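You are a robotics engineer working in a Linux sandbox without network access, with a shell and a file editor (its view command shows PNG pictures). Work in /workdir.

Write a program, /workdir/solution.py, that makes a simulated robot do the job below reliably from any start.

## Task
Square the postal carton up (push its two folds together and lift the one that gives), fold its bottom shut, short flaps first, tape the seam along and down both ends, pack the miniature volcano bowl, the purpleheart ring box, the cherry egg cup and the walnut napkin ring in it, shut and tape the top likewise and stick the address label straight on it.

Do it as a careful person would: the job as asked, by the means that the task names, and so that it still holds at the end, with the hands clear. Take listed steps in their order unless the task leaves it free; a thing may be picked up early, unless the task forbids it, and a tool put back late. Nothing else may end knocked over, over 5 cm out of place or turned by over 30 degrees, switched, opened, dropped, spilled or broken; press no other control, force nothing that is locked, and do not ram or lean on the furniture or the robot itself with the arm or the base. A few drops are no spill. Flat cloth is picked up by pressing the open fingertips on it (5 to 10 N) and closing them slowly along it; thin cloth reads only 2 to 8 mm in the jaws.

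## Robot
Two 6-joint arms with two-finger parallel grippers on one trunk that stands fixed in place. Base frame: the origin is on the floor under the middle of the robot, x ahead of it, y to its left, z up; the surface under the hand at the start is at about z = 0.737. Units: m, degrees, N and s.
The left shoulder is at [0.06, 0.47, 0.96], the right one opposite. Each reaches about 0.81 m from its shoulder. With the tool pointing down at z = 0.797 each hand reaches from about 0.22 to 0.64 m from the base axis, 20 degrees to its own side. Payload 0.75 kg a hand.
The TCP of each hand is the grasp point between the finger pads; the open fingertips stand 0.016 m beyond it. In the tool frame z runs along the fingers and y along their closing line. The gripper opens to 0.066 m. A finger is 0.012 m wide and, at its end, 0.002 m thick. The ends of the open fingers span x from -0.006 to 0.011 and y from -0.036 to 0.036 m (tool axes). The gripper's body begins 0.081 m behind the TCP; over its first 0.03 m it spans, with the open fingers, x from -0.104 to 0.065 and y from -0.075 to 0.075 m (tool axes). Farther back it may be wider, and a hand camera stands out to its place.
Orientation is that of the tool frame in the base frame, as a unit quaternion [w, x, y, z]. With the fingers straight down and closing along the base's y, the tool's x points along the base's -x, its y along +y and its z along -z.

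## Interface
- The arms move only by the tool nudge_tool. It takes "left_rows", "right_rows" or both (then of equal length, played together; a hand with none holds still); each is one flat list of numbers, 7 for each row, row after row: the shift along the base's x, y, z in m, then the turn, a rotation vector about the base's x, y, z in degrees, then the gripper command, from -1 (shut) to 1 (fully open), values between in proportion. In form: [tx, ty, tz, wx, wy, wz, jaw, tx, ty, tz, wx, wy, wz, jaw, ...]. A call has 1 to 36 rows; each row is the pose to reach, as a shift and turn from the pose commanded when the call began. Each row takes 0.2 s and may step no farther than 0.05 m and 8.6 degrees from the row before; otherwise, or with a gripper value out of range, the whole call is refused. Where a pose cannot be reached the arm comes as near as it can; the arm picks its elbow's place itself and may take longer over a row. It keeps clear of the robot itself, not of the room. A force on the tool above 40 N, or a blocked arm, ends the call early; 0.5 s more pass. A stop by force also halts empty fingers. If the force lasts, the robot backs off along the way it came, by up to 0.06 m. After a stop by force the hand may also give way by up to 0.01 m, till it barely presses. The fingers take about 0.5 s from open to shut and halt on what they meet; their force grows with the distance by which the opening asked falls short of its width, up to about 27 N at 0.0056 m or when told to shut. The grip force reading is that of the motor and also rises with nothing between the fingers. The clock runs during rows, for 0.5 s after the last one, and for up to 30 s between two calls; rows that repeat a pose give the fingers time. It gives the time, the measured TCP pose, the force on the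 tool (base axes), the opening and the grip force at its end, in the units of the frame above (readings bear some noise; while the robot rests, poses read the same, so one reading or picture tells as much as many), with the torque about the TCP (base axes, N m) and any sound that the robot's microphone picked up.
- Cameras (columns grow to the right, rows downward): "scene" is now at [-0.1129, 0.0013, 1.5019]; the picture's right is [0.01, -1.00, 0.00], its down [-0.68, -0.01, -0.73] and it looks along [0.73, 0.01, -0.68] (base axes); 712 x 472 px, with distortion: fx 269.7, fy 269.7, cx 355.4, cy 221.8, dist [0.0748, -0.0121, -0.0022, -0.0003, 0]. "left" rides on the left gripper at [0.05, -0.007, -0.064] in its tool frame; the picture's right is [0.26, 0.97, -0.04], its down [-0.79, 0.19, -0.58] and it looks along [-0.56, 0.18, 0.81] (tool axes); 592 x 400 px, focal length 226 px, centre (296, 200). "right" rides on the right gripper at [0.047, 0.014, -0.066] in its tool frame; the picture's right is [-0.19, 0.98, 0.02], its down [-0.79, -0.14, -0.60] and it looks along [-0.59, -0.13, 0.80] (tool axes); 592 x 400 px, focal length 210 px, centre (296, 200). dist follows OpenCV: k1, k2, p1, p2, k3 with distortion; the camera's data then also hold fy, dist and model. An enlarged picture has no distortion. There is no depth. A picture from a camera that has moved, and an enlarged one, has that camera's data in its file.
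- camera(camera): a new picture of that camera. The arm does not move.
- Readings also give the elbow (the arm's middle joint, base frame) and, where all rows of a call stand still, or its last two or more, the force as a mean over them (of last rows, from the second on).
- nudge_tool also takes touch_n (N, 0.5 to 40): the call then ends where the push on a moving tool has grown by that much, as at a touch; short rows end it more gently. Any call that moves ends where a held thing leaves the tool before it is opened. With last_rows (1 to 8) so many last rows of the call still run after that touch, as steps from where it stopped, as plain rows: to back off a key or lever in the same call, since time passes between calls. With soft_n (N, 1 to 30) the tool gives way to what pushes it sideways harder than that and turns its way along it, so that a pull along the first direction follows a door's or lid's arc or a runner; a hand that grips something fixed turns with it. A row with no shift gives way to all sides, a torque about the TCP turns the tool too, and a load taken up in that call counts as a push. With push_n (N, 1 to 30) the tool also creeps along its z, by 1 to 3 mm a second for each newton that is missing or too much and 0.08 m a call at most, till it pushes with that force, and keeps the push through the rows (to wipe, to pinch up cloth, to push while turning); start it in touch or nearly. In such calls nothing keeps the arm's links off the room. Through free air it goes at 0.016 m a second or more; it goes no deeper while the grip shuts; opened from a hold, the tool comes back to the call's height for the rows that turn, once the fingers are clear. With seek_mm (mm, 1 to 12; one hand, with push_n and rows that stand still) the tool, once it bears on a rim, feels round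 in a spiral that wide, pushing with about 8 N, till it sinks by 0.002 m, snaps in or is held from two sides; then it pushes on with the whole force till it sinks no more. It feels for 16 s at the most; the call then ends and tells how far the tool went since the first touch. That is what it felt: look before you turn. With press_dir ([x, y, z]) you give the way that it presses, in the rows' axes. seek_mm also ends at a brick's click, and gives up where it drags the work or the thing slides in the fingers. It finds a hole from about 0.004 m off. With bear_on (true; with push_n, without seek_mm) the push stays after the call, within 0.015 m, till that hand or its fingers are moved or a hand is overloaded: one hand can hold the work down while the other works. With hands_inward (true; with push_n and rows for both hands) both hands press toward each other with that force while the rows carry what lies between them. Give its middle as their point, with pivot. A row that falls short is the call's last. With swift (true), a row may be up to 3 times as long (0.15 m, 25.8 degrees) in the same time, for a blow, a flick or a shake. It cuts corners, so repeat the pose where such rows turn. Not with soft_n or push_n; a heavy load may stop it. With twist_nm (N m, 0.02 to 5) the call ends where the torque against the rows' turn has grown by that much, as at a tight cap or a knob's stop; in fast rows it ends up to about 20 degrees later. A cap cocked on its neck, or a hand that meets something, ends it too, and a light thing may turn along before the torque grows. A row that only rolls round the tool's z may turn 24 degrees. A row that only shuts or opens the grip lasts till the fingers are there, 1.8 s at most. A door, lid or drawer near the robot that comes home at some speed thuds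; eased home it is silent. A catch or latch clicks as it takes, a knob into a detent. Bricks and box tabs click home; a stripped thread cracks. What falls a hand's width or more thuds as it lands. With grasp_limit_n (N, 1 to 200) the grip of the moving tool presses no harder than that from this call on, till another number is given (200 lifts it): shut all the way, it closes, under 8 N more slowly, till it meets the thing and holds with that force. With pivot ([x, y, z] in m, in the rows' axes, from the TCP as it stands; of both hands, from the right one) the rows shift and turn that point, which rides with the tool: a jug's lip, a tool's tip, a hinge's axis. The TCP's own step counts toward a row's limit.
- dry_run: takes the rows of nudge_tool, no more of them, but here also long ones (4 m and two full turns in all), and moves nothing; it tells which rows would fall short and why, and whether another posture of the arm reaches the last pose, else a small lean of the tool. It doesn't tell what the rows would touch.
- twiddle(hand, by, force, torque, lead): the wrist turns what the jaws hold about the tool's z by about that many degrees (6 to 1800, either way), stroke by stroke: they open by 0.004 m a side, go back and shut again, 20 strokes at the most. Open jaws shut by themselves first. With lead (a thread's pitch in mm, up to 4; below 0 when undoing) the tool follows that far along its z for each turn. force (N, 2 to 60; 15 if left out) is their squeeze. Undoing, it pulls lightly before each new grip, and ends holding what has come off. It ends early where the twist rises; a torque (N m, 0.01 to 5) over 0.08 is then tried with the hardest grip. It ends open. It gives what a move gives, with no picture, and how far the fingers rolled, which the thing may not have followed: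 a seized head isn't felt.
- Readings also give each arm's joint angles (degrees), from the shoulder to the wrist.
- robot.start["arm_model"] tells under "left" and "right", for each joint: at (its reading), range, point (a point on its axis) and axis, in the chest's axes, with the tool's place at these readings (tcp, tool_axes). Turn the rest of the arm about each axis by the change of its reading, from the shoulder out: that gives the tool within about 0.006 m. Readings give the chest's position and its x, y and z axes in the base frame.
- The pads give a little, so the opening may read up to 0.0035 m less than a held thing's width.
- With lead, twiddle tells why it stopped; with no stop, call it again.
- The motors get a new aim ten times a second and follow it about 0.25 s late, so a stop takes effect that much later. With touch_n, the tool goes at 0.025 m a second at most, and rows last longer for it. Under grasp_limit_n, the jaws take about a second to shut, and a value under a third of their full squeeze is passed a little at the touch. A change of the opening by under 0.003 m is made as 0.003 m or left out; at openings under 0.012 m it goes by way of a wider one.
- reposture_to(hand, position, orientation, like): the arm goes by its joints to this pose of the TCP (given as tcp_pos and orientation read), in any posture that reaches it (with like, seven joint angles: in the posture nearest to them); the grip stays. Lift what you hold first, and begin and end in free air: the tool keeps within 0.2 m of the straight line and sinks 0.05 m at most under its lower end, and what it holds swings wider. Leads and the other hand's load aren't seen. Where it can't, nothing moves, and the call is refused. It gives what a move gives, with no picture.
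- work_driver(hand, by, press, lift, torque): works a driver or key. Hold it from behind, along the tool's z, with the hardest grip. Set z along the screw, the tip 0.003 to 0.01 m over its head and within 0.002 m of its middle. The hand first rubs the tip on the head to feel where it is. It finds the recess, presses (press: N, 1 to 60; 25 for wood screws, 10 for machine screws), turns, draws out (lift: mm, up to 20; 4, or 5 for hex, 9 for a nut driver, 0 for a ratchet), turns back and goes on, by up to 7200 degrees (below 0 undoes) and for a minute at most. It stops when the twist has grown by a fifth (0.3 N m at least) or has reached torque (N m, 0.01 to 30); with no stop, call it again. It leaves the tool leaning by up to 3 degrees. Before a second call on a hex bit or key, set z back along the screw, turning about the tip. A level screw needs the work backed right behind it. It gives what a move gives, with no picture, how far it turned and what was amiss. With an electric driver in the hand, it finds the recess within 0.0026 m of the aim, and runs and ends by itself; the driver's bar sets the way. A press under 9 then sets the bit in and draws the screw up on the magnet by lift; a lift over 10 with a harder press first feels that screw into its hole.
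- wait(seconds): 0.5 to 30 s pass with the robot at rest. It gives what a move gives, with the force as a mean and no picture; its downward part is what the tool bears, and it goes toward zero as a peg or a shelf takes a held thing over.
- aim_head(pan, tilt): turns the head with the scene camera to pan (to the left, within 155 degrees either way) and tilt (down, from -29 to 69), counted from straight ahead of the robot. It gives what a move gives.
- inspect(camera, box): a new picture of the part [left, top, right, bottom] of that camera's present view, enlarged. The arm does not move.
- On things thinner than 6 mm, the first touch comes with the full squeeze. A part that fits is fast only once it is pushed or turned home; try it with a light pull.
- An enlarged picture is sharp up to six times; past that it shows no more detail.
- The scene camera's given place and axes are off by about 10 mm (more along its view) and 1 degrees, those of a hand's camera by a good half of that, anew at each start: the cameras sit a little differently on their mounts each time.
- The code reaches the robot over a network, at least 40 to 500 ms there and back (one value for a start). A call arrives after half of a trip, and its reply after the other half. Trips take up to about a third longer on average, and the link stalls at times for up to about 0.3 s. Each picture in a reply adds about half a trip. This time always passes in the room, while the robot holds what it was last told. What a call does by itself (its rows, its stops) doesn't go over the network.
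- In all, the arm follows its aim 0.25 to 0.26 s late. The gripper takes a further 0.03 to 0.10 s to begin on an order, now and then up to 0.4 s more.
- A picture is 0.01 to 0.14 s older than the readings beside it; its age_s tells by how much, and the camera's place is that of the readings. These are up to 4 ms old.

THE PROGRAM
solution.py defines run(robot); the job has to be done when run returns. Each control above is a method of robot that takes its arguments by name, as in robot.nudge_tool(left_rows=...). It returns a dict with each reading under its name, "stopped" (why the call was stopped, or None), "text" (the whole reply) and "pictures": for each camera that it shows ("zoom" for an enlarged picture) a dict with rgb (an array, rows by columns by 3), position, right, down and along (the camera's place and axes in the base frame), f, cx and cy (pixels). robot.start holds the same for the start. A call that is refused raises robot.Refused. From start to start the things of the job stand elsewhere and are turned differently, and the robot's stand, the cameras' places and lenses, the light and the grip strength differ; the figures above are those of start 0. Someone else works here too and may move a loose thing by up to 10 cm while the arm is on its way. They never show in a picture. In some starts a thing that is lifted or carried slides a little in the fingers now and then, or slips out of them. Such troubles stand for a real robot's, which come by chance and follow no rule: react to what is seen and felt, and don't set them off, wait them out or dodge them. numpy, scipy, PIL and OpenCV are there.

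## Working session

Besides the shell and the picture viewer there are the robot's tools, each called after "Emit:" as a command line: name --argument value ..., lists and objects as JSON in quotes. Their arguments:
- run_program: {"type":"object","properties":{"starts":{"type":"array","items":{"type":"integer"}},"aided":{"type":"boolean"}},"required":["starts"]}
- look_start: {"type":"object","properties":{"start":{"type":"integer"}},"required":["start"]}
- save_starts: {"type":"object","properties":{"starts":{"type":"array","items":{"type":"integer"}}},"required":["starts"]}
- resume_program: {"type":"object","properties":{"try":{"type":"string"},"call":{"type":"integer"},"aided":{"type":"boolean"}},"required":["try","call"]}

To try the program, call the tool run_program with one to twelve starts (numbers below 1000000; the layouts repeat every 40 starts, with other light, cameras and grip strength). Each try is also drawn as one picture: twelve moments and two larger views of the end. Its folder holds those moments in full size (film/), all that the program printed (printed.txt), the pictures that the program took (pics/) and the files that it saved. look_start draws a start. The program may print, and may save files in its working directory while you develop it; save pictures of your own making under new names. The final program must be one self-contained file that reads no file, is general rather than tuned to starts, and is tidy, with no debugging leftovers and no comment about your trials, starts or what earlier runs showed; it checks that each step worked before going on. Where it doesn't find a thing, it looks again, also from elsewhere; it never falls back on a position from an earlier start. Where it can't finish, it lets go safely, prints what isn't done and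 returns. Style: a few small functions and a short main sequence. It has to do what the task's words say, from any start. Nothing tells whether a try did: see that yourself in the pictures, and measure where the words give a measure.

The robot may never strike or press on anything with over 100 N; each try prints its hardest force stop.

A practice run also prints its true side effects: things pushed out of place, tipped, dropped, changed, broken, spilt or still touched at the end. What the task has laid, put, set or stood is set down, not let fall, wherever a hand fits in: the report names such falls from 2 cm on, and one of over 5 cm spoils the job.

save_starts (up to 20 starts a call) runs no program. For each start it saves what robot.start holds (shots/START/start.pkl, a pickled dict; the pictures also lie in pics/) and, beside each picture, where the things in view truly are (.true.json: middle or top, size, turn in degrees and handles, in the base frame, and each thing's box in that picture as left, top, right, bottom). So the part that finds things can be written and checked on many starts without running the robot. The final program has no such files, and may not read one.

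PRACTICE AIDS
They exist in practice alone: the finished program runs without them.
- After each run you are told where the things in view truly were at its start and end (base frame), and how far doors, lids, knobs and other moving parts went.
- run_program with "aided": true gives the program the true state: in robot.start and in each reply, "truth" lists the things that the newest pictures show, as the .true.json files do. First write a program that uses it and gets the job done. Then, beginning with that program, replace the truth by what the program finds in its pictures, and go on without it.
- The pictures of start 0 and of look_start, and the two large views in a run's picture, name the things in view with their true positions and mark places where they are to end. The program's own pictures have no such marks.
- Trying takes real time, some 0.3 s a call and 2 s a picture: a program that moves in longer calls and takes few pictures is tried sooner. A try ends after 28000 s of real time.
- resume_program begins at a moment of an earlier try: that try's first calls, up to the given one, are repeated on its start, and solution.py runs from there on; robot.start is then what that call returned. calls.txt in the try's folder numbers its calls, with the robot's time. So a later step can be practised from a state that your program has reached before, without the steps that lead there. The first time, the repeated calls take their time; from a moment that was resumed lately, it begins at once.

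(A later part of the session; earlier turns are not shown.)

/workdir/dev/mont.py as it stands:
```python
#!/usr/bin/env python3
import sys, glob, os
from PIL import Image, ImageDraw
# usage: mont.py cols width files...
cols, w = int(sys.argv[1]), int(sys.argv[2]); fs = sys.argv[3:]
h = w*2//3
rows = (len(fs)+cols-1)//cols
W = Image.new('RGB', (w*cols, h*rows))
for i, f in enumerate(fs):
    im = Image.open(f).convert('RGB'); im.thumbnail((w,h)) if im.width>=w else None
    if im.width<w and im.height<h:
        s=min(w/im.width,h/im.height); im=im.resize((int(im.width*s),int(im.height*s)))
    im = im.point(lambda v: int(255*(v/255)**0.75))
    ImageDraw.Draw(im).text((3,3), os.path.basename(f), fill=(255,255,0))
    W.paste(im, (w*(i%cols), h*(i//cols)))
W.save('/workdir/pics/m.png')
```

View /workdir/pics/m.png

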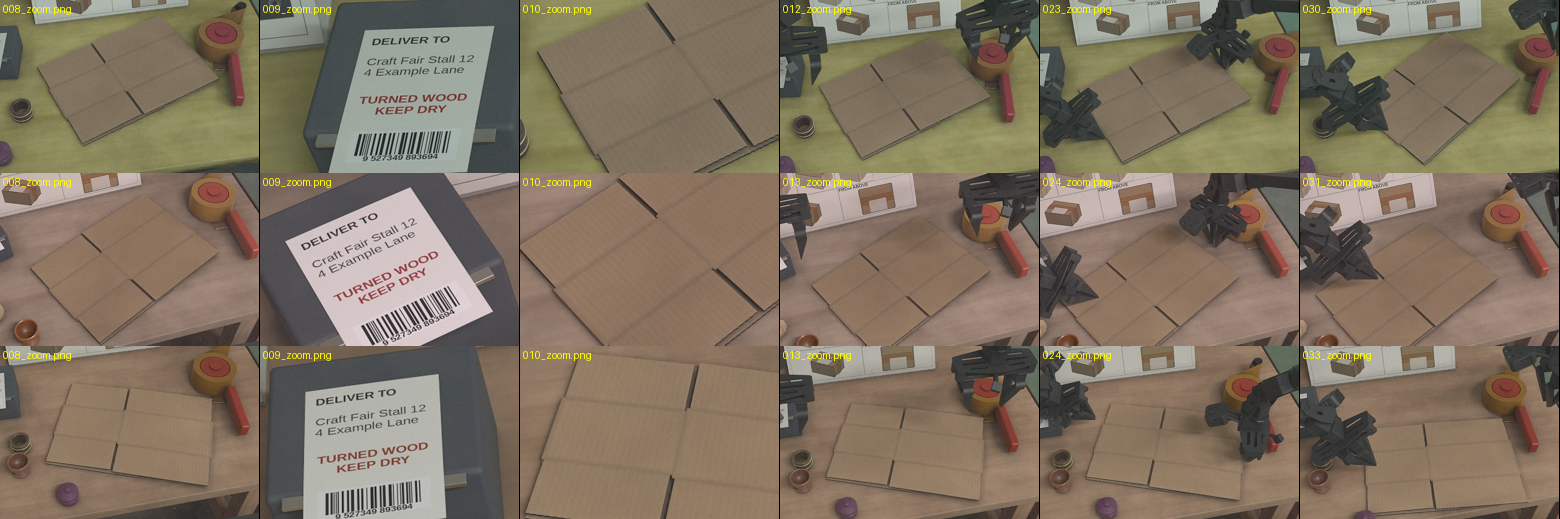

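```bash
cd /workdir/dev; ls; cat core.py
```

```text
all.sh
core.py
core_old.py
dev0.py
e1.py
e2.py
e3.py
e4.py
e5.py
fl.py
gun0.py
ident.py
last.sh
layouts.py
long0.py
mk.sh
mock.py
mont.py
motion0.py
off.py
plan.py
rc.py
res.py
st.py
steps.py
tools.py
true.py
from collections import namedtuple
from itertools import product, takewhile

import cv2
import numpy as np
from numpy.linalg import norm
from scipy.spatial.transform import Rotation as Rot

X, Y, Z = np.eye(3)
SIDE = {"left": 1.0, "right": -1.0}


class Failed(Exception):
    """A step of the job could not be done."""


def unit(v):
    v = np.asarray(v, float)
    return v / norm(v)


def turn(axis, degrees):
    return Rot.from_rotvec(unit(axis) * np.radians(degrees)).as_matrix()


def rotvec(R):
    return np.degrees(Rot.from_matrix(R).as_rotvec())


def tool_axes(along, camera_side):
    """Tool orientation with the fingers along one vector and the camera toward the other."""
    z = unit(along)
    x = unit(camera_side - z * (z @ camera_side))
    return np.column_stack([x, np.cross(z, x), z])


DOWN = tool_axes(-Z, -X)
UPPER, FORE, HAND, KINK = 0.306, 0.300, 0.200, 11.3


def joints(side, p, R, near=None):
    """Joint angles that put the TCP at this pose, or None if it is out of reach."""
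    w = p - HAND * R[:, 2] - np.array([0.06, 0.47 * SIDE[side], 0.96])
    r, d = np.hypot(w[0], w[1]), norm(w)
    if d > UPPER + FORE - 1e-3:
        return None
    yaw = np.degrees(np.arctan2(w[1], w[0]))
    bend = np.degrees(np.arccos((d * d - UPPER ** 2 - FORE ** 2) / (2 * UPPER * FORE)))
    lean = np.degrees(np.arctan2(r, w[2]) - np.arccos((d * d + UPPER ** 2 - FORE ** 2) / (2 * UPPER * d)))
    F = turn(Z, yaw) @ turn(Y, lean + bend - 90)
    M = F.T @ R @ np.array([[0, 0, -1], [0, 1, 0], [1, 0, 0.]])
    a, b, c = Rot.from_matrix(M).as_euler("XYX", degrees=True)
    s = -SIDE[side]
    both = [np.array([s * yaw, lean - KINK, 0, bend + KINK, s * a, b, s * c])
            for a, b, c in ((a, b, c), (a % 360 - 180, -b, c % 360 - 180))]
    return both[0] if near is None else min(both, key=lambda q: np.abs(q - near).sum())


def tool_pose(side, q):
    """Pose of the TCP at these joint angles."""
    s = -SIDE[side]
    upper = turn(Z, s * q[0]) @ turn(Y, q[1] + KINK)
    fore = upper @ turn(Y, q[3] - KINK - 90)
    R = fore @ Rot.from_euler("XYX", [s * q[4], q[5], s * q[6]], degrees=True).as_matrix() @ np.array([[0, 0, 1], [0, 1, 0], [-1, 0, 0.]])
    return np.array([0.06, 0.47 * SIDE[side], 0.96]) + UPPER * upper[:, 2] + FORE * fore[:, 0] + HAND * R[:, 2], R


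LOW = np.array([-175, -104, -999, 2, -175, -105, -175.])
HIGH = np.array([175, 70, 999, 178, 175, 126, 175.])
STIFFNESS = np.array([72, 210, 1, 210, 65, 100, 7.])
SAG = np.array([0, 2.2, 0, 2.0, 4.0, 2.0, 0])
FRICTION = np.array([0.25, 0.03, 0, 0.38, 0.2, 0.1, 0.35])
LOAD_FRICTION = np.array([0, 1.15, 0, 0.3, 0.5, 0.3, 0])
OPEN, SHUT, NO_PUSH = 1.0, -1.0, np.zeros(3)
Pose = namedtuple("Pose", "p R jaw push", defaults=(None, None, None, NO_PUSH))


def tip_at(point, R, jaw=None, push=NO_PUSH):
    """The pose that puts the fingertips at a point, pushing with a force."""
    return Pose(point - 0.016 * R[:, 2], R, jaw, push)


def margin(q):
    """Degrees left to the nearest joint limit."""
    return -99.0 if q is None else float(min((q - LOW).min(), (HIGH - q).min()))


def blend(R0, R1, t):
    return Rot.from_rotvec(np.radians(rotvec(R1 @ R0.T)) * t).as_matrix() @ R0


def strides(a, b, step, swing):
    """How many rows it takes from one pose to another."""
    return max(1, int(np.ceil(max(norm(b.p - a.p) / step, norm(rotvec(b.R @ a.R.T)) / swing, norm(b.push - a.push) / 3))))


def between(a, b, count):
    return [Pose(a.p + (b.p - a.p) * t, blend(a.R, b.R, t), b.jaw, a.push + (b.push - a.push) * t)
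            for t in np.arange(1, count + 1) / count]


class Arm:
    """One arm: its readings, the pose wanted of it, and the pose commanded to get there."""

    def __init__(self, side, reading):
        self.side, self.trim = side, np.zeros((2, 7))
        self.read(reading)
        self.rest(OPEN)

    def read(self, reply):
        s = self.side
        if s + "_tcp_pos" in reply:
            self.p = np.array(reply[s + "_tcp_pos"], float)
            self.R = Rot.from_quat(np.roll(reply[s + "_orientation"], -1)).as_matrix()
            self.tip = self.p + 0.016 * self.R[:, 2]
            self.force = np.array(reply[s + "_contact_force"], float)
            self.gap = reply[s + "_finger_gap"]
            self.q = np.array(reply[s + "_joint angles"], float)

    def command(self, pose):
        """The pose to command next so that the soft, sticky joints come to rest at the wanted one."""
        q = joints(self.side, pose.p, pose.R, self.last)
        if q is None:
            return pose
        moved = [tool_pose(self.side, q + 0.01 * e) for e in np.eye(7)]
        tip, mass = (np.degrees([p - pose.p + d * (R - pose.R)[:, 2] for p, R in moved]) / 0.01 for d in (0.016, -0.11))
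        strain = np.degrees(tip @ pose.push / STIFFNESS)
        self.way, self.last = np.clip(self.way + (q + 0.2 * strain - self.last) / 0.15, -1, 1), q + 0.2 * strain
        q = q + strain + SAG * mass[:, 2] + (FRICTION + LOAD_FRICTION * np.abs(mass[:, 2])) * self.way
        return Pose(*tool_pose(self.side, np.clip(q + (self.trim * self.shares()).sum(0), LOW + 0.3, HIGH - 0.3)), pose.jaw)

    def shares(self):
        return np.array([1 + self.way, 1 - self.way]) / 2

    def rest(self, jaw):
        """Aim at the pose that the arm is in."""
        self.goal, self.way, self.last = Pose(self.p, self.R, jaw), np.zeros(7), joints(self.side, self.p, self.R, self.q)
        self.last = self.q if self.last is None else self.last
        self.sent = self.command(self.goal)

    def learn(self):
        """After a move in free air, what is missing corrects later moves, mostly those the same way."""
        wanted, got = (joints(self.side, a.p, a.R, self.q) for a in (self.goal, self))
        if wanted is not None and got is not None and abs(got[5]) > 12:
            self.trim = np.clip(self.trim + np.clip(wanted - got, -1, 1) * (0.25 + 0.5 * self.shares()), -2.5, 2.5)


class Rig:
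    """The robot with its two arms."""

    def __init__(self, robot):
        self.robot = robot
        self.left, self.right = Arm("left", robot.start), Arm("right", robot.start)

    def call(self, name, **arguments):
        reply = getattr(self.robot, name)(**arguments)
        self.left.read(reply)
        self.right.read(reply)
        return reply

    def move(self, left=None, right=None, step=0.03, swing=7.0, hold=0, free=False, **options):
        """Straight lines through poses, both hands in step; False if it was cut short."""
        plan = {arm: w if isinstance(w, list) else [w] for arm, w in ((self.left, left), (self.right, right)) if w}
        rows = {arm: [arm.goal] for arm in plan}
        for i in range(max(map(len, plan.values()))):
            aim = {arm: Pose(*(old if new is None else new for new, old in zip(w[min(i, len(w) - 1)], rows[arm][-1])))
                   for arm, w in plan.items()}
            count = max(strides(rows[arm][-1], aim[arm], step, swing) for arm in plan)
            for arm in plan:
                rows[arm] += between(rows[arm][-1], aim[arm], count)
        return self.play({arm: r[1:] + r[-1:] * hold for arm, r in rows.items()}, free, options)

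    def swing(self, left=None, right=None, wrist=1, step=0.04):
        """Through free air joint by joint, ending with the wrist bent down (1) or up (-1)."""
        ends, count = {}, 1
        for arm, pose in ((self.left, left), (self.right, right)):
            if pose:
                q = joints(arm.side, pose.p, pose.R, 999.0 * wrist * np.eye(7)[5])
                if margin(q) < 0:
                    raise Failed(f"a place is out of the {arm.side} arm's reach")
                ends[arm] = q, arm.goal.jaw if pose.jaw is None else pose.jaw
                path = [Pose(*tool_pose(arm.side, a)) for a in np.linspace(arm.q, q, 9)]
                count = max(count, *(strides(a, b, step / 8, 7.5 / 8) for a, b in zip(path, path[1:])))
        return self.play({arm: [Pose(*tool_pose(arm.side, a), jaw) for a in np.linspace(arm.q, q, count + 1)[1:]]
                          for arm, (q, jaw) in ends.items()}, True, {})

    def play(self, poses, free, options):
        rows = {arm: [(arm.goal, arm.sent)] for arm in poses}
        commands = {arm: [arm.command(pose) for pose in poses[arm]] for arm in poses}
        for i in range(len(next(iter(poses.values())))):
            count = max(strides(rows[arm][-1][1], commands[arm][i], 0.049, 8.4) for arm in poses)
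            for arm in poses:
                rows[arm] += [(poses[arm][i], c) for c in between(rows[arm][-1][1], commands[arm][i], count)]
        rows = {arm: r[1:] for arm, r in rows.items()}
        while all(rows.values()):
            count = min(len(list(takewhile(lambda row: norm(rotvec(row[1].R @ arm.sent.R.T)) < 140, r[:36])))
                        for arm, r in rows.items())
            reply = self.call("nudge_tool", **options, **{
                arm.side + "_rows": [float(v) for _, c in r[:count] for v in (*(c.p - arm.sent.p), *rotvec(c.R @ arm.sent.R.T), c.jaw)]
                for arm, r in rows.items()})
            for arm, r in rows.items():
                arm.goal, arm.sent = r[count - 1]
                rows[arm] = r[count:]
            if reply["stopped"] or "out of reach" in reply["text"]:
                for arm in rows:
                    self.stay(arm)
                return False
        for arm in rows if free else ():
            arm.learn()
        return True

    def stay(self, arm):
        """After a move that was cut short, aim at the pose that the arm has got to."""
        arm.rest(arm.goal.jaw)
        c = arm.sent
        try:
            self.call("reposture_to", hand=arm.side, position=c.p.tolist(), like=arm.q.tolist(),
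                      orientation=np.roll(Rot.from_matrix(c.R).as_quat(), 1).tolist())
        except self.robot.Refused as e:
            print('  !! refused', e)
            arm.sent = arm.goal
```

```bash
cd /workdir/dev; cat plan.py steps.py true.py e4.py
```

```text
Solid = namedtuple("Solid", "centre along half round top")
PLATFORM = Solid(np.zeros(3), X, (0.165, 0.7), 0.0, 0.835)
FINGER = np.array([(x * s, y, z, r) for s in (1, -1) for x, y, z, r in (
    (4, 1, 14, 2), (7, 4, 0, 4.5), (9, 7, -15, 7.5), (11, 12, -35, 12), (13, 12, -58, 13))]) / 1000
BODY = np.array([(0, y, z, 18) for y in range(-60, 61, 30) for z in (-89, -118)] + [
    (0, 0, -150, 35), (0, 0, -195, 38), (-42, 0, -125, 18), (-88, 0, -120, 26), (52, 0, -78, 12)]) / 1000


def heading(degrees):
    return turn(Z, degrees) @ X


def axes(along):
    """Level axes: along, to its left, and up."""
    return np.column_stack([along, np.cross(Z, along), Z])


def balls(pose):
    """The hand as a set of balls: their centres and radii."""
    finger = FINGER + [0, (pose.jaw + 1) * 0.0165, 0, 0]
    both = np.vstack([finger, finger * [1, -1, 1, 1], BODY])
    return pose.p + both[:, :3] @ pose.R.T, both[:, 3]


def distance(points, solid):
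    """How far points are from an upright block with rounded corners."""
    d = np.abs((points - solid.centre) @ axes(solid.along))[..., :2] - solid.half
    side = norm(np.maximum(d, 0), axis=-1) + np.minimum(d.max(-1), 0) - solid.round
    over = points[..., 2] - solid.top
    return np.hypot(np.maximum(side, 0), np.maximum(over, 0)) + np.minimum(np.maximum(side, over), 0)


def clearance(pose, solids):
    centres, radii = balls(pose)
    return min((distance(centres, solid) - radii).min() for solid in [PLATFORM, *solids])


def ease(arm, poses, solids=()):
    """Above 0 if the arm reaches these poses and touches nothing; 1 with room to spare."""
    worst = 1.0
    for pose in poses:
        q = joints(arm.side, pose.p, pose.R)
        if margin(q) < 0:
            return -9.0
        worst = min(worst, margin(q) / 10, (q[5] - 15) / 12, (165 - abs(q[4])) / 15, clearance(pose, solids) / 0.015)
    return worst


def shifted(pose, by):
    return pose._replace(p=pose.p + by)


def moved(pose, R, about, to):
    """A pose that rides on a thing which turns about a point and takes that point to another."""
    return pose._replace(p=to + R @ (pose.p - about), R=R @ pose.R, push=R @ pose.push)


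def finger_at(point, R, side, push=NO_PUSH, gap=0.066):
    """The pose that puts the tip of one open finger, that toward a side, at a point."""
    return tip_at(point - gap / 2 * R[:, 1] * np.sign(R[:, 1] @ side), R, gap / 0.033 - 1, push)


LONG, SHORT, WALL, FLAP, BOARD = 0.21, 0.15, 0.101, 0.075, 0.004
BENCH, SEAM, LYING = np.array([0.40, -0.125, 0]), -20, np.array([0.395, -0.155, 0])
Tube = namedtuple("Tube", "centre yaw angle")


def both(g, pairs, **options):
    return g.move(*map(list, zip(*pairs)), **options)


def bearing(v):
    return np.degrees(np.arctan2(v[1], v[0]))


def slope(u, degrees):
    """The direction that rises from a level one by so many degrees."""
    return np.cos(np.radians(degrees)) * u + np.sin(np.radians(degrees)) * Z


def on_folds(tube, grip, force=0.0, out=0.0, up=0.0, down=(0, 0), lean=36):
    """The left fingertips on the table at the left fold, the sides of the right fingers at the right one."""
    u, v, _ = axes(heading(tube.yaw)).T
    (left_shift, left_side), (right_shift, right_side) = grip
    left = tube.centre - LONG / 2 * u + left_shift * v
    right = tube.centre + LONG / 2 * u + SHORT * slope(u, tube.angle) + right_shift * v
    way = unit(right - left)
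    return (tip_at(left - (0.002 + out) * u + (0.002 + up) * Z, turn(v, -lean) @ turn(u, left_side) @ tool_axes(-Z, -v),
                   SHUT, 0.75 * force * way * [1, 1, 0] - down[0] * Z),
            tip_at(right + (0.01 + out) * u + (up - 0.006) * Z, turn(u, right_side) @ tool_axes(-Z, u), -0.5, -force * way - down[1] * Z))


def fold_grip(g, tube, solids):
    """Where along its fold, and with what lean aside, each hand fits in best."""
    def options(i, arm, sides):
        for choice in product(np.linspace(-0.075, 0.075, 11), sides):
            poses = [on_folds(tube, (choice, choice), out=out, up=up)[i] for out, up in ((0, 0), (0.008, 0), (0.008, 0.08))]
            yield min(ease(arm, poses, solids), 0.7) - 5 * abs(choice[0]) - abs(choice[1]) / 80, choice
    left, right = max(product(options(0, g.left, range(-20, 31, 10)), options(1, g.right, (0,))),
                      key=lambda pair: pair[0][0] + pair[1][0] - 60 * (pair[0][1][0] - pair[1][1][0]) ** 2)
    print('grip', np.round([left[0], *left[1], right[0], *right[1]], 3))
    return left[1], right[1]


def open_up(g, tube, solids):
    """Push the folds together, lift the right one as it gives, and bring the carton to the middle."""
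    grip = fold_grip(g, tube, solids)
    g.swing(*on_folds(tube, grip, out=0.008, up=0.08))
    both(g, [on_folds(tube, grip, out=0.008, up=0.025)], free=True)
    both(g, [on_folds(tube, grip, out=0.008, up=0.003, down=(7, 3)), on_folds(tube, grip, up=0.002, down=(7, 2))], step=0.008)
    both(g, [on_folds(tube._replace(angle=angle), grip, force, down=(4 + force / 2, 0))
             for angle, force in ((2, 7), (9, 14), (12, 21), (18, 18), (30, 12)) if angle >= tube.angle], step=0.008)
    errs(g); look(g)
    both(g, [on_folds(tube._replace(angle=angle), grip, force, down=(3, 0), lean=lean)
             for angle, force, lean in ((42, 7, 36), (55, 5, 30), (68, 5, 25))], step=0.012)
    end = Tube(LYING + tube.centre[2] * Z, -90, 85)
    both(g, [on_folds(Tube(tube.centre + t * (end.centre - tube.centre), tube.yaw + t * (end.yaw - tube.yaw), 68),
                      np.array(grip) * [1, 1 - t], 5, down=(1, 0), lean=25) for t in (0.5, 1)], step=0.012)
    grip = np.array(grip) * [1, 0]
    both(g, [on_folds(end, grip, 6, down=(4, 0))], step=0.012, hold=15)
    both(g, [on_folds(end._replace(angle=angle), grip) for angle in (65, 45)]
         + [on_folds(end._replace(angle=45), grip, out=0.015, up=up) for up in (0, 0.09)], step=0.015)


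def on_ends(tube, angle, force=0.0, out=0.0, up=0.0):
    """Open fingers low on the left wall and high on the right one; past square, the left wall rises."""
    u = heading(tube.yaw)
    foot = tube.centre + LONG / 2 * u + (BOARD + up) * Z
    wall, outward = slope(u, min(angle, 90)), slope(u, min(angle, 90) - 90)
    left = foot + LONG * slope(-u, max(angle - 90, 0)) + 0.028 * wall - (0.008 + out) * outward
    right = foot + SHORT * wall - 0.018 * Z + (np.interp(angle, (90, 100), (0.014, 0.009)) + out) * u
    way = unit(right - left)
    return (tip_at(left, tool_axes(slope(u, -45), -u), OPEN, force * way),
            tip_at(right, tool_axes(slope(-u, np.interp(angle, (90, 100), (-90, -55))), u), OPEN, -force * way))


def overbend(g, tube):
    """Bend the walls well past square, so that they spring back to it."""
    g.swing(*on_ends(tube, tube.angle, out=0.015, up=0.06))
    both(g, [on_ends(tube, tube.angle, out=0.015)], free=True)
    bend = [on_ends(tube, angle, np.interp(angle, (50, 137), (4, 9))) for angle in (tube.angle, 75, 90, 100, 112, 125, 137) if angle >= tube.angle]
    both(g, bend, step=0.01, swing=5)
    g.call("wait", seconds=12)
    errs(g); look(g)
    both(g, [on_ends(tube, angle, force) for angle, force in ((120, 6), (105, 4), (95, 3), (90, 0))]
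         + [on_ends(tube, 88, out=0.03)], step=0.012, swing=5)


def on_walls(centre, M, half, leans, force=0.0, out=0.0, cameras=(1, 1)):
    """Open fingers on two opposite walls; M holds the squeeze's way, the fingers' line and what is across both."""
    return [tip_at(centre - s * (half + out) * M[:, 0], turn(M[:, 1], s * lean) @ tool_axes(s * M[:, 0], camera * M[:, 2]), OPEN, s * force * M[:, 0])
            for s, lean, camera in zip((1, -1), leans, cameras)]


def stand_up(g, tube):
    """Stand the squared carton on its top flaps at the bench place."""
    u = heading(tube.yaw)
    start, end = tube.centre + SHORT / 2 * slope(u, tube.angle) + BOARD * Z, BENCH + (tube.centre[2] + FLAP + WALL / 2) * Z

    def hands(t, up=0.0, force=0.0, out=0.0):
        M = axes(heading(tube.yaw + t * t * (SEAM - tube.yaw))) @ turn(X, -90 * min(1, 1.4 * t))
        return on_walls(start + t * (end - start) + up * Z - 0.012 * M[:, 1], M, 0.113,
                        (45 + 12 * t * t, 45 - 95 * t), force, out, (-1, -1))
    both(g, [hands(0, out=0.025)], free=True)
    both(g, [hands(0), hands(0, 0, 3.5)], step=0.008)
    both(g, [hands(0, 0.04, 3.5)] + [hands(t, np.interp(t, (0, 0.3, 1), (0.06, 0.075, 0.015)), 3.5) for t in np.linspace(0.125, 1, 8)]
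         + [hands(1, -0.003, 3.5)], step=0.012, swing=5)
    errs(g); look(g)
    both(g, [hands(1, out=0.025)], step=0.008)
    both(g, [hands(1, 0.16, out=0.03)])
def solids_of(truth,T):
    out={}
    for n,t in truth.items():
        if 'size' not in t or 'centre' not in t or 'postal' in n or n in('address label','duster'): continue
        c=V(*t['centre'][:2],T); a=heading(t.get('yaw',0)); top=t['foot_top_z'][1]; M=axes(a); s=t['size']
        if 'gun' in n:
            out['handle']=Solid(c+M@V(-.089,-.017,0),a,(.064,.011),0,T+.044); out['roll']=Solid(c+M@V(.038,.009,0),a,(0,0),.053,top); out['roller']=Solid(c+M@V(.12,-.04,0),a,(.02,.01),.012,top)
        elif any(k in n for k in('ring','cup')): out[n]=Solid(c,a,(0,0),s[0]/2,top)
        elif 'bowl' in n: out[n]=Solid(c,a,((s[0]-s[1])/2,0),s[1]/2,top)
        else: out[n]=Solid(c,a,(s[0]/2,s[1]/2 if 'leaflet' not in n else .03),0,top)
    return out
def survey(g):
    g.call('aim_head', pan=-10, tilt=52)
    g.swing(Pose(V(.25,.5,1.1),DOWN),Pose(V(.25,-.62,1.1),DOWN))
    for P,h in ((V(.4,.12,.75),.12),(V(.55,.2,.75),.14),(V(.5,-.46,.75),.1),(V(.45,-.15,.75),.2)): zoom(g,P,h)
    zoom(g,V(*g.truth['address label']['centre']),.05); zoom(g,V(*g.truth['postal carton']['centre']),.1)
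    g.T=g.truth['postal carton']['foot_top_z'][0]
def errs(g): print('     ',[(fmt((a.p-a.goal.p)*1000)) for a in (g.left,g.right)])
def look(g,keys=('postal','left wall')): snap(g,V(.42,-.15,.85),.19,keys)
def see_tube(g,expect):
    look(g)
    if type(g.robot).__name__=='Mock' and expect: return Tube(LYING+g.T*Z,-90,expect)
    t=g.truth['postal carton']; w=max((g.truth[k] for k in('left wall','right wall','back wall') if k in g.truth),key=lambda w:w['n'])
    r=Tube(V(*t['centre'][:2],g.T),t['yaw'],180-w['now'] if 'back' in w['name'] else w['now'])
    assert r.angle>expect-15,r
    return r
def run(robot):
    g=Rig(robot); g.verbose=False; survey(g); S=solids_of(g.truth,g.T)
    g.swing(Pose(V(.4,.1,.95),DOWN),Pose(V(.4,-.3,.95),DOWN))
    open_up(g,see_tube(g,0),S.values())
    overbend(g,see_tube(g,48))
    stand_up(g,see_tube(g,86)); look(g)
```

```bash
cd /workdir/dev; cat dev0.py mk.sh all.sh res.py mock.py
```

```text
import json, pickle, builtins, traceback
_calls = open('calls.pkl', 'wb'); _log = open('log.txt', 'w')
np.set_printoptions(precision=4, suppress=True, linewidth=200)
def print(*a, **k): builtins.print(*a, file=_log, flush=True)
def V(*a): return np.array(a, float)
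def fmt(v): return ' '.join(f'{x:.0f}' for x in v)
import io
STATE = None; _states = open('states.pkl', 'wb')
class _Pk(pickle.Pickler):
    def persistent_id(self, o):
        return o.__name__ if isinstance(o, type) and globals().get(o.__name__) is o else None
class _Un(pickle.Unpickler):
    def persistent_load(self, k): return globals()[k]
_Rig = Rig
class Rig(_Rig):
    verbose = True
    def __init__(self, robot):
        self.truth = {}; self.n = 0
        super().__init__(robot)
        self.note(robot.start)
        pickle.dump({k: v for k, v in robot.start.items() if k != 'pictures'}, open('start.pkl', 'wb'))
        for a in (self.left, self.right):
            j = SHUT if robot.start[a.side + '_grip_force'] > 8 else a.gap / .033 - 1
            a.goal = a.goal._replace(jaw=min(j, 1)); a.sent = a.sent._replace(jaw=min(j, 1))
        if STATE: self.__dict__.update(_Un(io.BytesIO(STATE)).load()); self.note(robot.start)
    def dump(self):
        b = io.BytesIO(); _Pk(b).dump({k: v for k, v in self.__dict__.items() if k not in ('robot', 'cam', 'verbose')})
        pickle.dump((self.n, b.getvalue()), _states); _states.flush()
    def note(self, r):
        tr = r.get("truth")
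        if tr:
            for t in (tr['things'] if isinstance(tr, dict) else tr):
                t['n'] = self.n
                self.truth[t['name'].replace('postal carton ', '').replace('red tape', 'tape')] = t
    def call(self, name, **kw):
        self.dump(); self.n += 1
        r = super().call(name, **kw); self.note(r)
        pickle.dump((name, kw, {k: v for k, v in r.items() if k != 'pictures'}), _calls); _calls.flush()
        self.dump()
        if name not in ('inspect', 'camera'):
            extra = [l[:190] for l in r['text'].split('\n') if l and not l.startswith(('left_', 'right_', 'left joints', 'right joints', 'chest', 'head', 'clock', 'stops so far'))]
            if extra: print('  !', self.n, extra)
        return r
    def play(self, poses, free, options):
        for a in poses:
            q = a.q; worst = 99; sing = 99
            for P in poses[a]:
                q2 = joints(a.side, P.p, P.R, q); worst = min(worst, margin(q2)); q = q if q2 is None else q2; sing = min(sing, abs(q[5]))
            if worst < 1 or sing < 10: print('  !! limit', self.n + 1, a.side, round(worst), 'sing', round(sing), fmt(q))
        ok = super().play(poses, free, options)
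        self.dump()
        if self.verbose:
            for a in poses: self.say(a)
        return ok
    def say(self, a):
        print(f"[{self.n}] {a.side[0]} tip {fmt(a.tip*1000)} err {fmt((a.p-a.goal.p)*1000)} rot {fmt(rotvec(a.R@a.goal.R.T))} F {fmt(a.force)} gap {a.gap*1000:.1f} q {fmt(a.q[[0,1,3,4,5,6]])}")
    def show(self, *keys):
        for k, t in self.truth.items():
            if t['n'] == self.n and any(s in k for s in keys):
                print('  T', self.n, k, {a: b for a, b in t.items() if a not in ('name', 'box', 'n')})
def _project(cam, P):
    d = np.asarray(P, float) - cam['position']
    x, y, z = d @ cam['right'], d @ cam['down'], d @ cam['along']
    x, y = x / z, y / z
    if 'dist' in cam:
        k1, k2, p1, p2, k3 = cam['dist']; r2 = x * x + y * y; s = 1 + k1 * r2 + k2 * r2 * r2 + k3 * r2 ** 3
        x, y = x * s + 2 * p1 * x * y + p2 * (r2 + 2 * x * x), y * s + p1 * (r2 + 2 * y * y) + 2 * p2 * x * y
    return np.stack([cam['cx'] + cam['f'] * x, cam['cy'] + cam.get('fy', cam['f']) * y], -1)
def zoom(g, P, half):
    if not hasattr(g, 'cam'): g.cam = g.call('camera', camera='scene')['pictures']['scene']
    c = _project(g.cam, P); h = half * g.cam['f'] / ((P - g.cam['position']) @ g.cam['along'])
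    return g.call('inspect', camera='scene', box=[int(c[0] - 1.5 * h), int(c[1] - h), int(c[0] + 1.5 * h), int(c[1] + h)])['pictures']['zoom']
def tell(g, keys=('postal carton', 'wall', 'flap')):
    out = []
    for k, t in g.truth.items():
        if t['n'] == g.n and any(s in k for s in keys):
            out.append(''.join(w[0] for w in k.split()) + f":{t['now']:.0f}" if 'now' in t else f"{k} {t.get('centre')} yaw {t.get('yaw')} tilt {t.get('tilt')}")
    print('  T', g.n, ' '.join(sorted(out)))
def snap(g, P=None, half=0.2, keys=('postal carton', 'wall', 'flap')):
    zoom(g, V(.45, -.13, .83) if P is None else P, half); tell(g, keys)
def dirv(deg): return V(np.cos(np.radians(deg)), np.sin(np.radians(deg)), 0)
def lean(toward, deg): return -Z * np.cos(np.radians(deg)) + toward * np.sin(np.radians(deg))
def frame(g):
    t = g.truth['postal carton']; u = dirv(t['yaw']); return V(*t['centre'][:2], g.T), u, np.cross(Z, u)
def flat_axes(toward, deg, cam):
    side = np.cross(Z, toward); return tool_axes(lean(toward, deg), side * np.sign(side @ cam))
def gun_true(g, guess):
    from scipy.optimize import least_squares
    t = g.truth['tape gun']; c = V(*t['centre']); h = V(*t['handles'][0]) - c
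    def res(w):
        R = Rot.from_rotvec(w).as_matrix() @ guess
        return np.r_[(R @ V(-.093, -.018, 0) - h) / .0006, (np.degrees(np.arccos(np.clip(R[2, 2], -1, 1))) - t['tilt']) / .4, (np.abs(R[2]) @ V(.307, .125, .058) - np.diff(t['foot_top_z'])) / .001, np.cross(R[:,1],g.right.R[:,1]) * 40]
    return c, Rot.from_rotvec(min((least_squares(res, g.right.R[:,1]*k + 1e-3) for k in (-.7,0,.7)),key=lambda r:r.cost).x).as_matrix() @ guess
#!/bin/bash
cd /workdir/dev; cat "$@" > ../solution.py; python3 -m py_compile ../solution.py
#!/bin/bash
# usage: all.sh [width] [count per start] [grep for log] [first index]
cd /workdir; r=$(ls runs | sort -V | tail -1 | cut -d_ -f1); fs=""
for d in $(ls -d runs/${r}_* | sort -V); do echo "== $d"; grep -E "${3:-.}" $d/log.txt | cut -c1-200; tail -4 $d/printed.txt | cut -c1-200; fs="$fs $(ls $d/pics/*zoom.png | sort -V | tail -${4:-${2:-4}} | head -${2:-4})"; done
dev/mont.py ${5:-${2:-4}} ${1:-300} $fs
#!/usr/bin/env python3
import sys,pickle,glob
d=glob.glob(f'/workdir/runs/{sys.argv[1]}*')[0]; f=open(d+'/states.pkl','rb'); S={}
while True:
    try: n,b=pickle.load(f); S[n]=b
    except EOFError: break
n=int(sys.argv[2]) if len(sys.argv)>2 else max(S)
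open('/workdir/dev/st.py','w').write(f'\nSTATE={S[n]!r}\n'); print(d,n)
import sys,os,pickle,json,glob,numpy as np
os.chdir('/tmp'); S={}; exec(open('/workdir/solution.py').read(),S)
s=sys.argv[1]
class Refused(Exception): pass
class Mock:
    Refused=Refused
    def __init__(m):
        if len(sys.argv)>2:
            f=open(f'/workdir/runs/{s}/calls.pkl','rb'); tr={}; last={}
            for i in range(int(sys.argv[2])):
                try: r=pickle.load(f)[2]
                except EOFError: break
                last.update(r); t=r.get('truth') or []
                for x in (t['things'] if isinstance(t,dict) else t): tr[x['name']]=x
            m.start=dict(last,pictures=pickle.load(open('/workdir/shots/0/start.pkl','rb'))['pictures'],truth=list(tr.values()))
        else:
            m.start=pickle.load(open(f'/workdir/shots/{s}/start.pkl','rb'))
            m.start['truth']=[t for f in glob.glob(f'/workdir/shots/{s}/pics/*.true.json') for t in json.load(open(f))['things']]
            if os.path.exists(f'/workdir/runs/007_start{s}/data.pkl'): m.start['truth']+=list(pickle.load(open(f'/workdir/runs/007_start{s}/data.pkl','rb'))['truth'].values())
        m.r=dict(m.start,text='',stopped=None); m.r['pictures']=dict(m.r['pictures'],zoom=m.r['pictures']['scene'])
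    def nudge_tool(m,**k):
        L=sys._getframe(3).f_locals
        for a,P in L['rows'].items():
            q=a.q
            for x,_ in P[:L['count']]:
                q2=S['joints'](a.side,x.p,x.R,q); q=q if q2 is None else q2
            m.r.update({a.side+'_tcp_pos':x.p,a.side+'_orientation':np.roll(S['Rot'].from_matrix(x.R).as_quat(),1),a.side+'_joint angles':q,a.side+'_finger_gap':max(.004,(x.jaw+1)*.033)})
        return dict(m.r)
    def __getattr__(m,n): return lambda **k: dict(m.r)
S['run'](Mock()); os.system("grep '!!' log.txt | cut -c1-150 | head -20; echo mock done")
```

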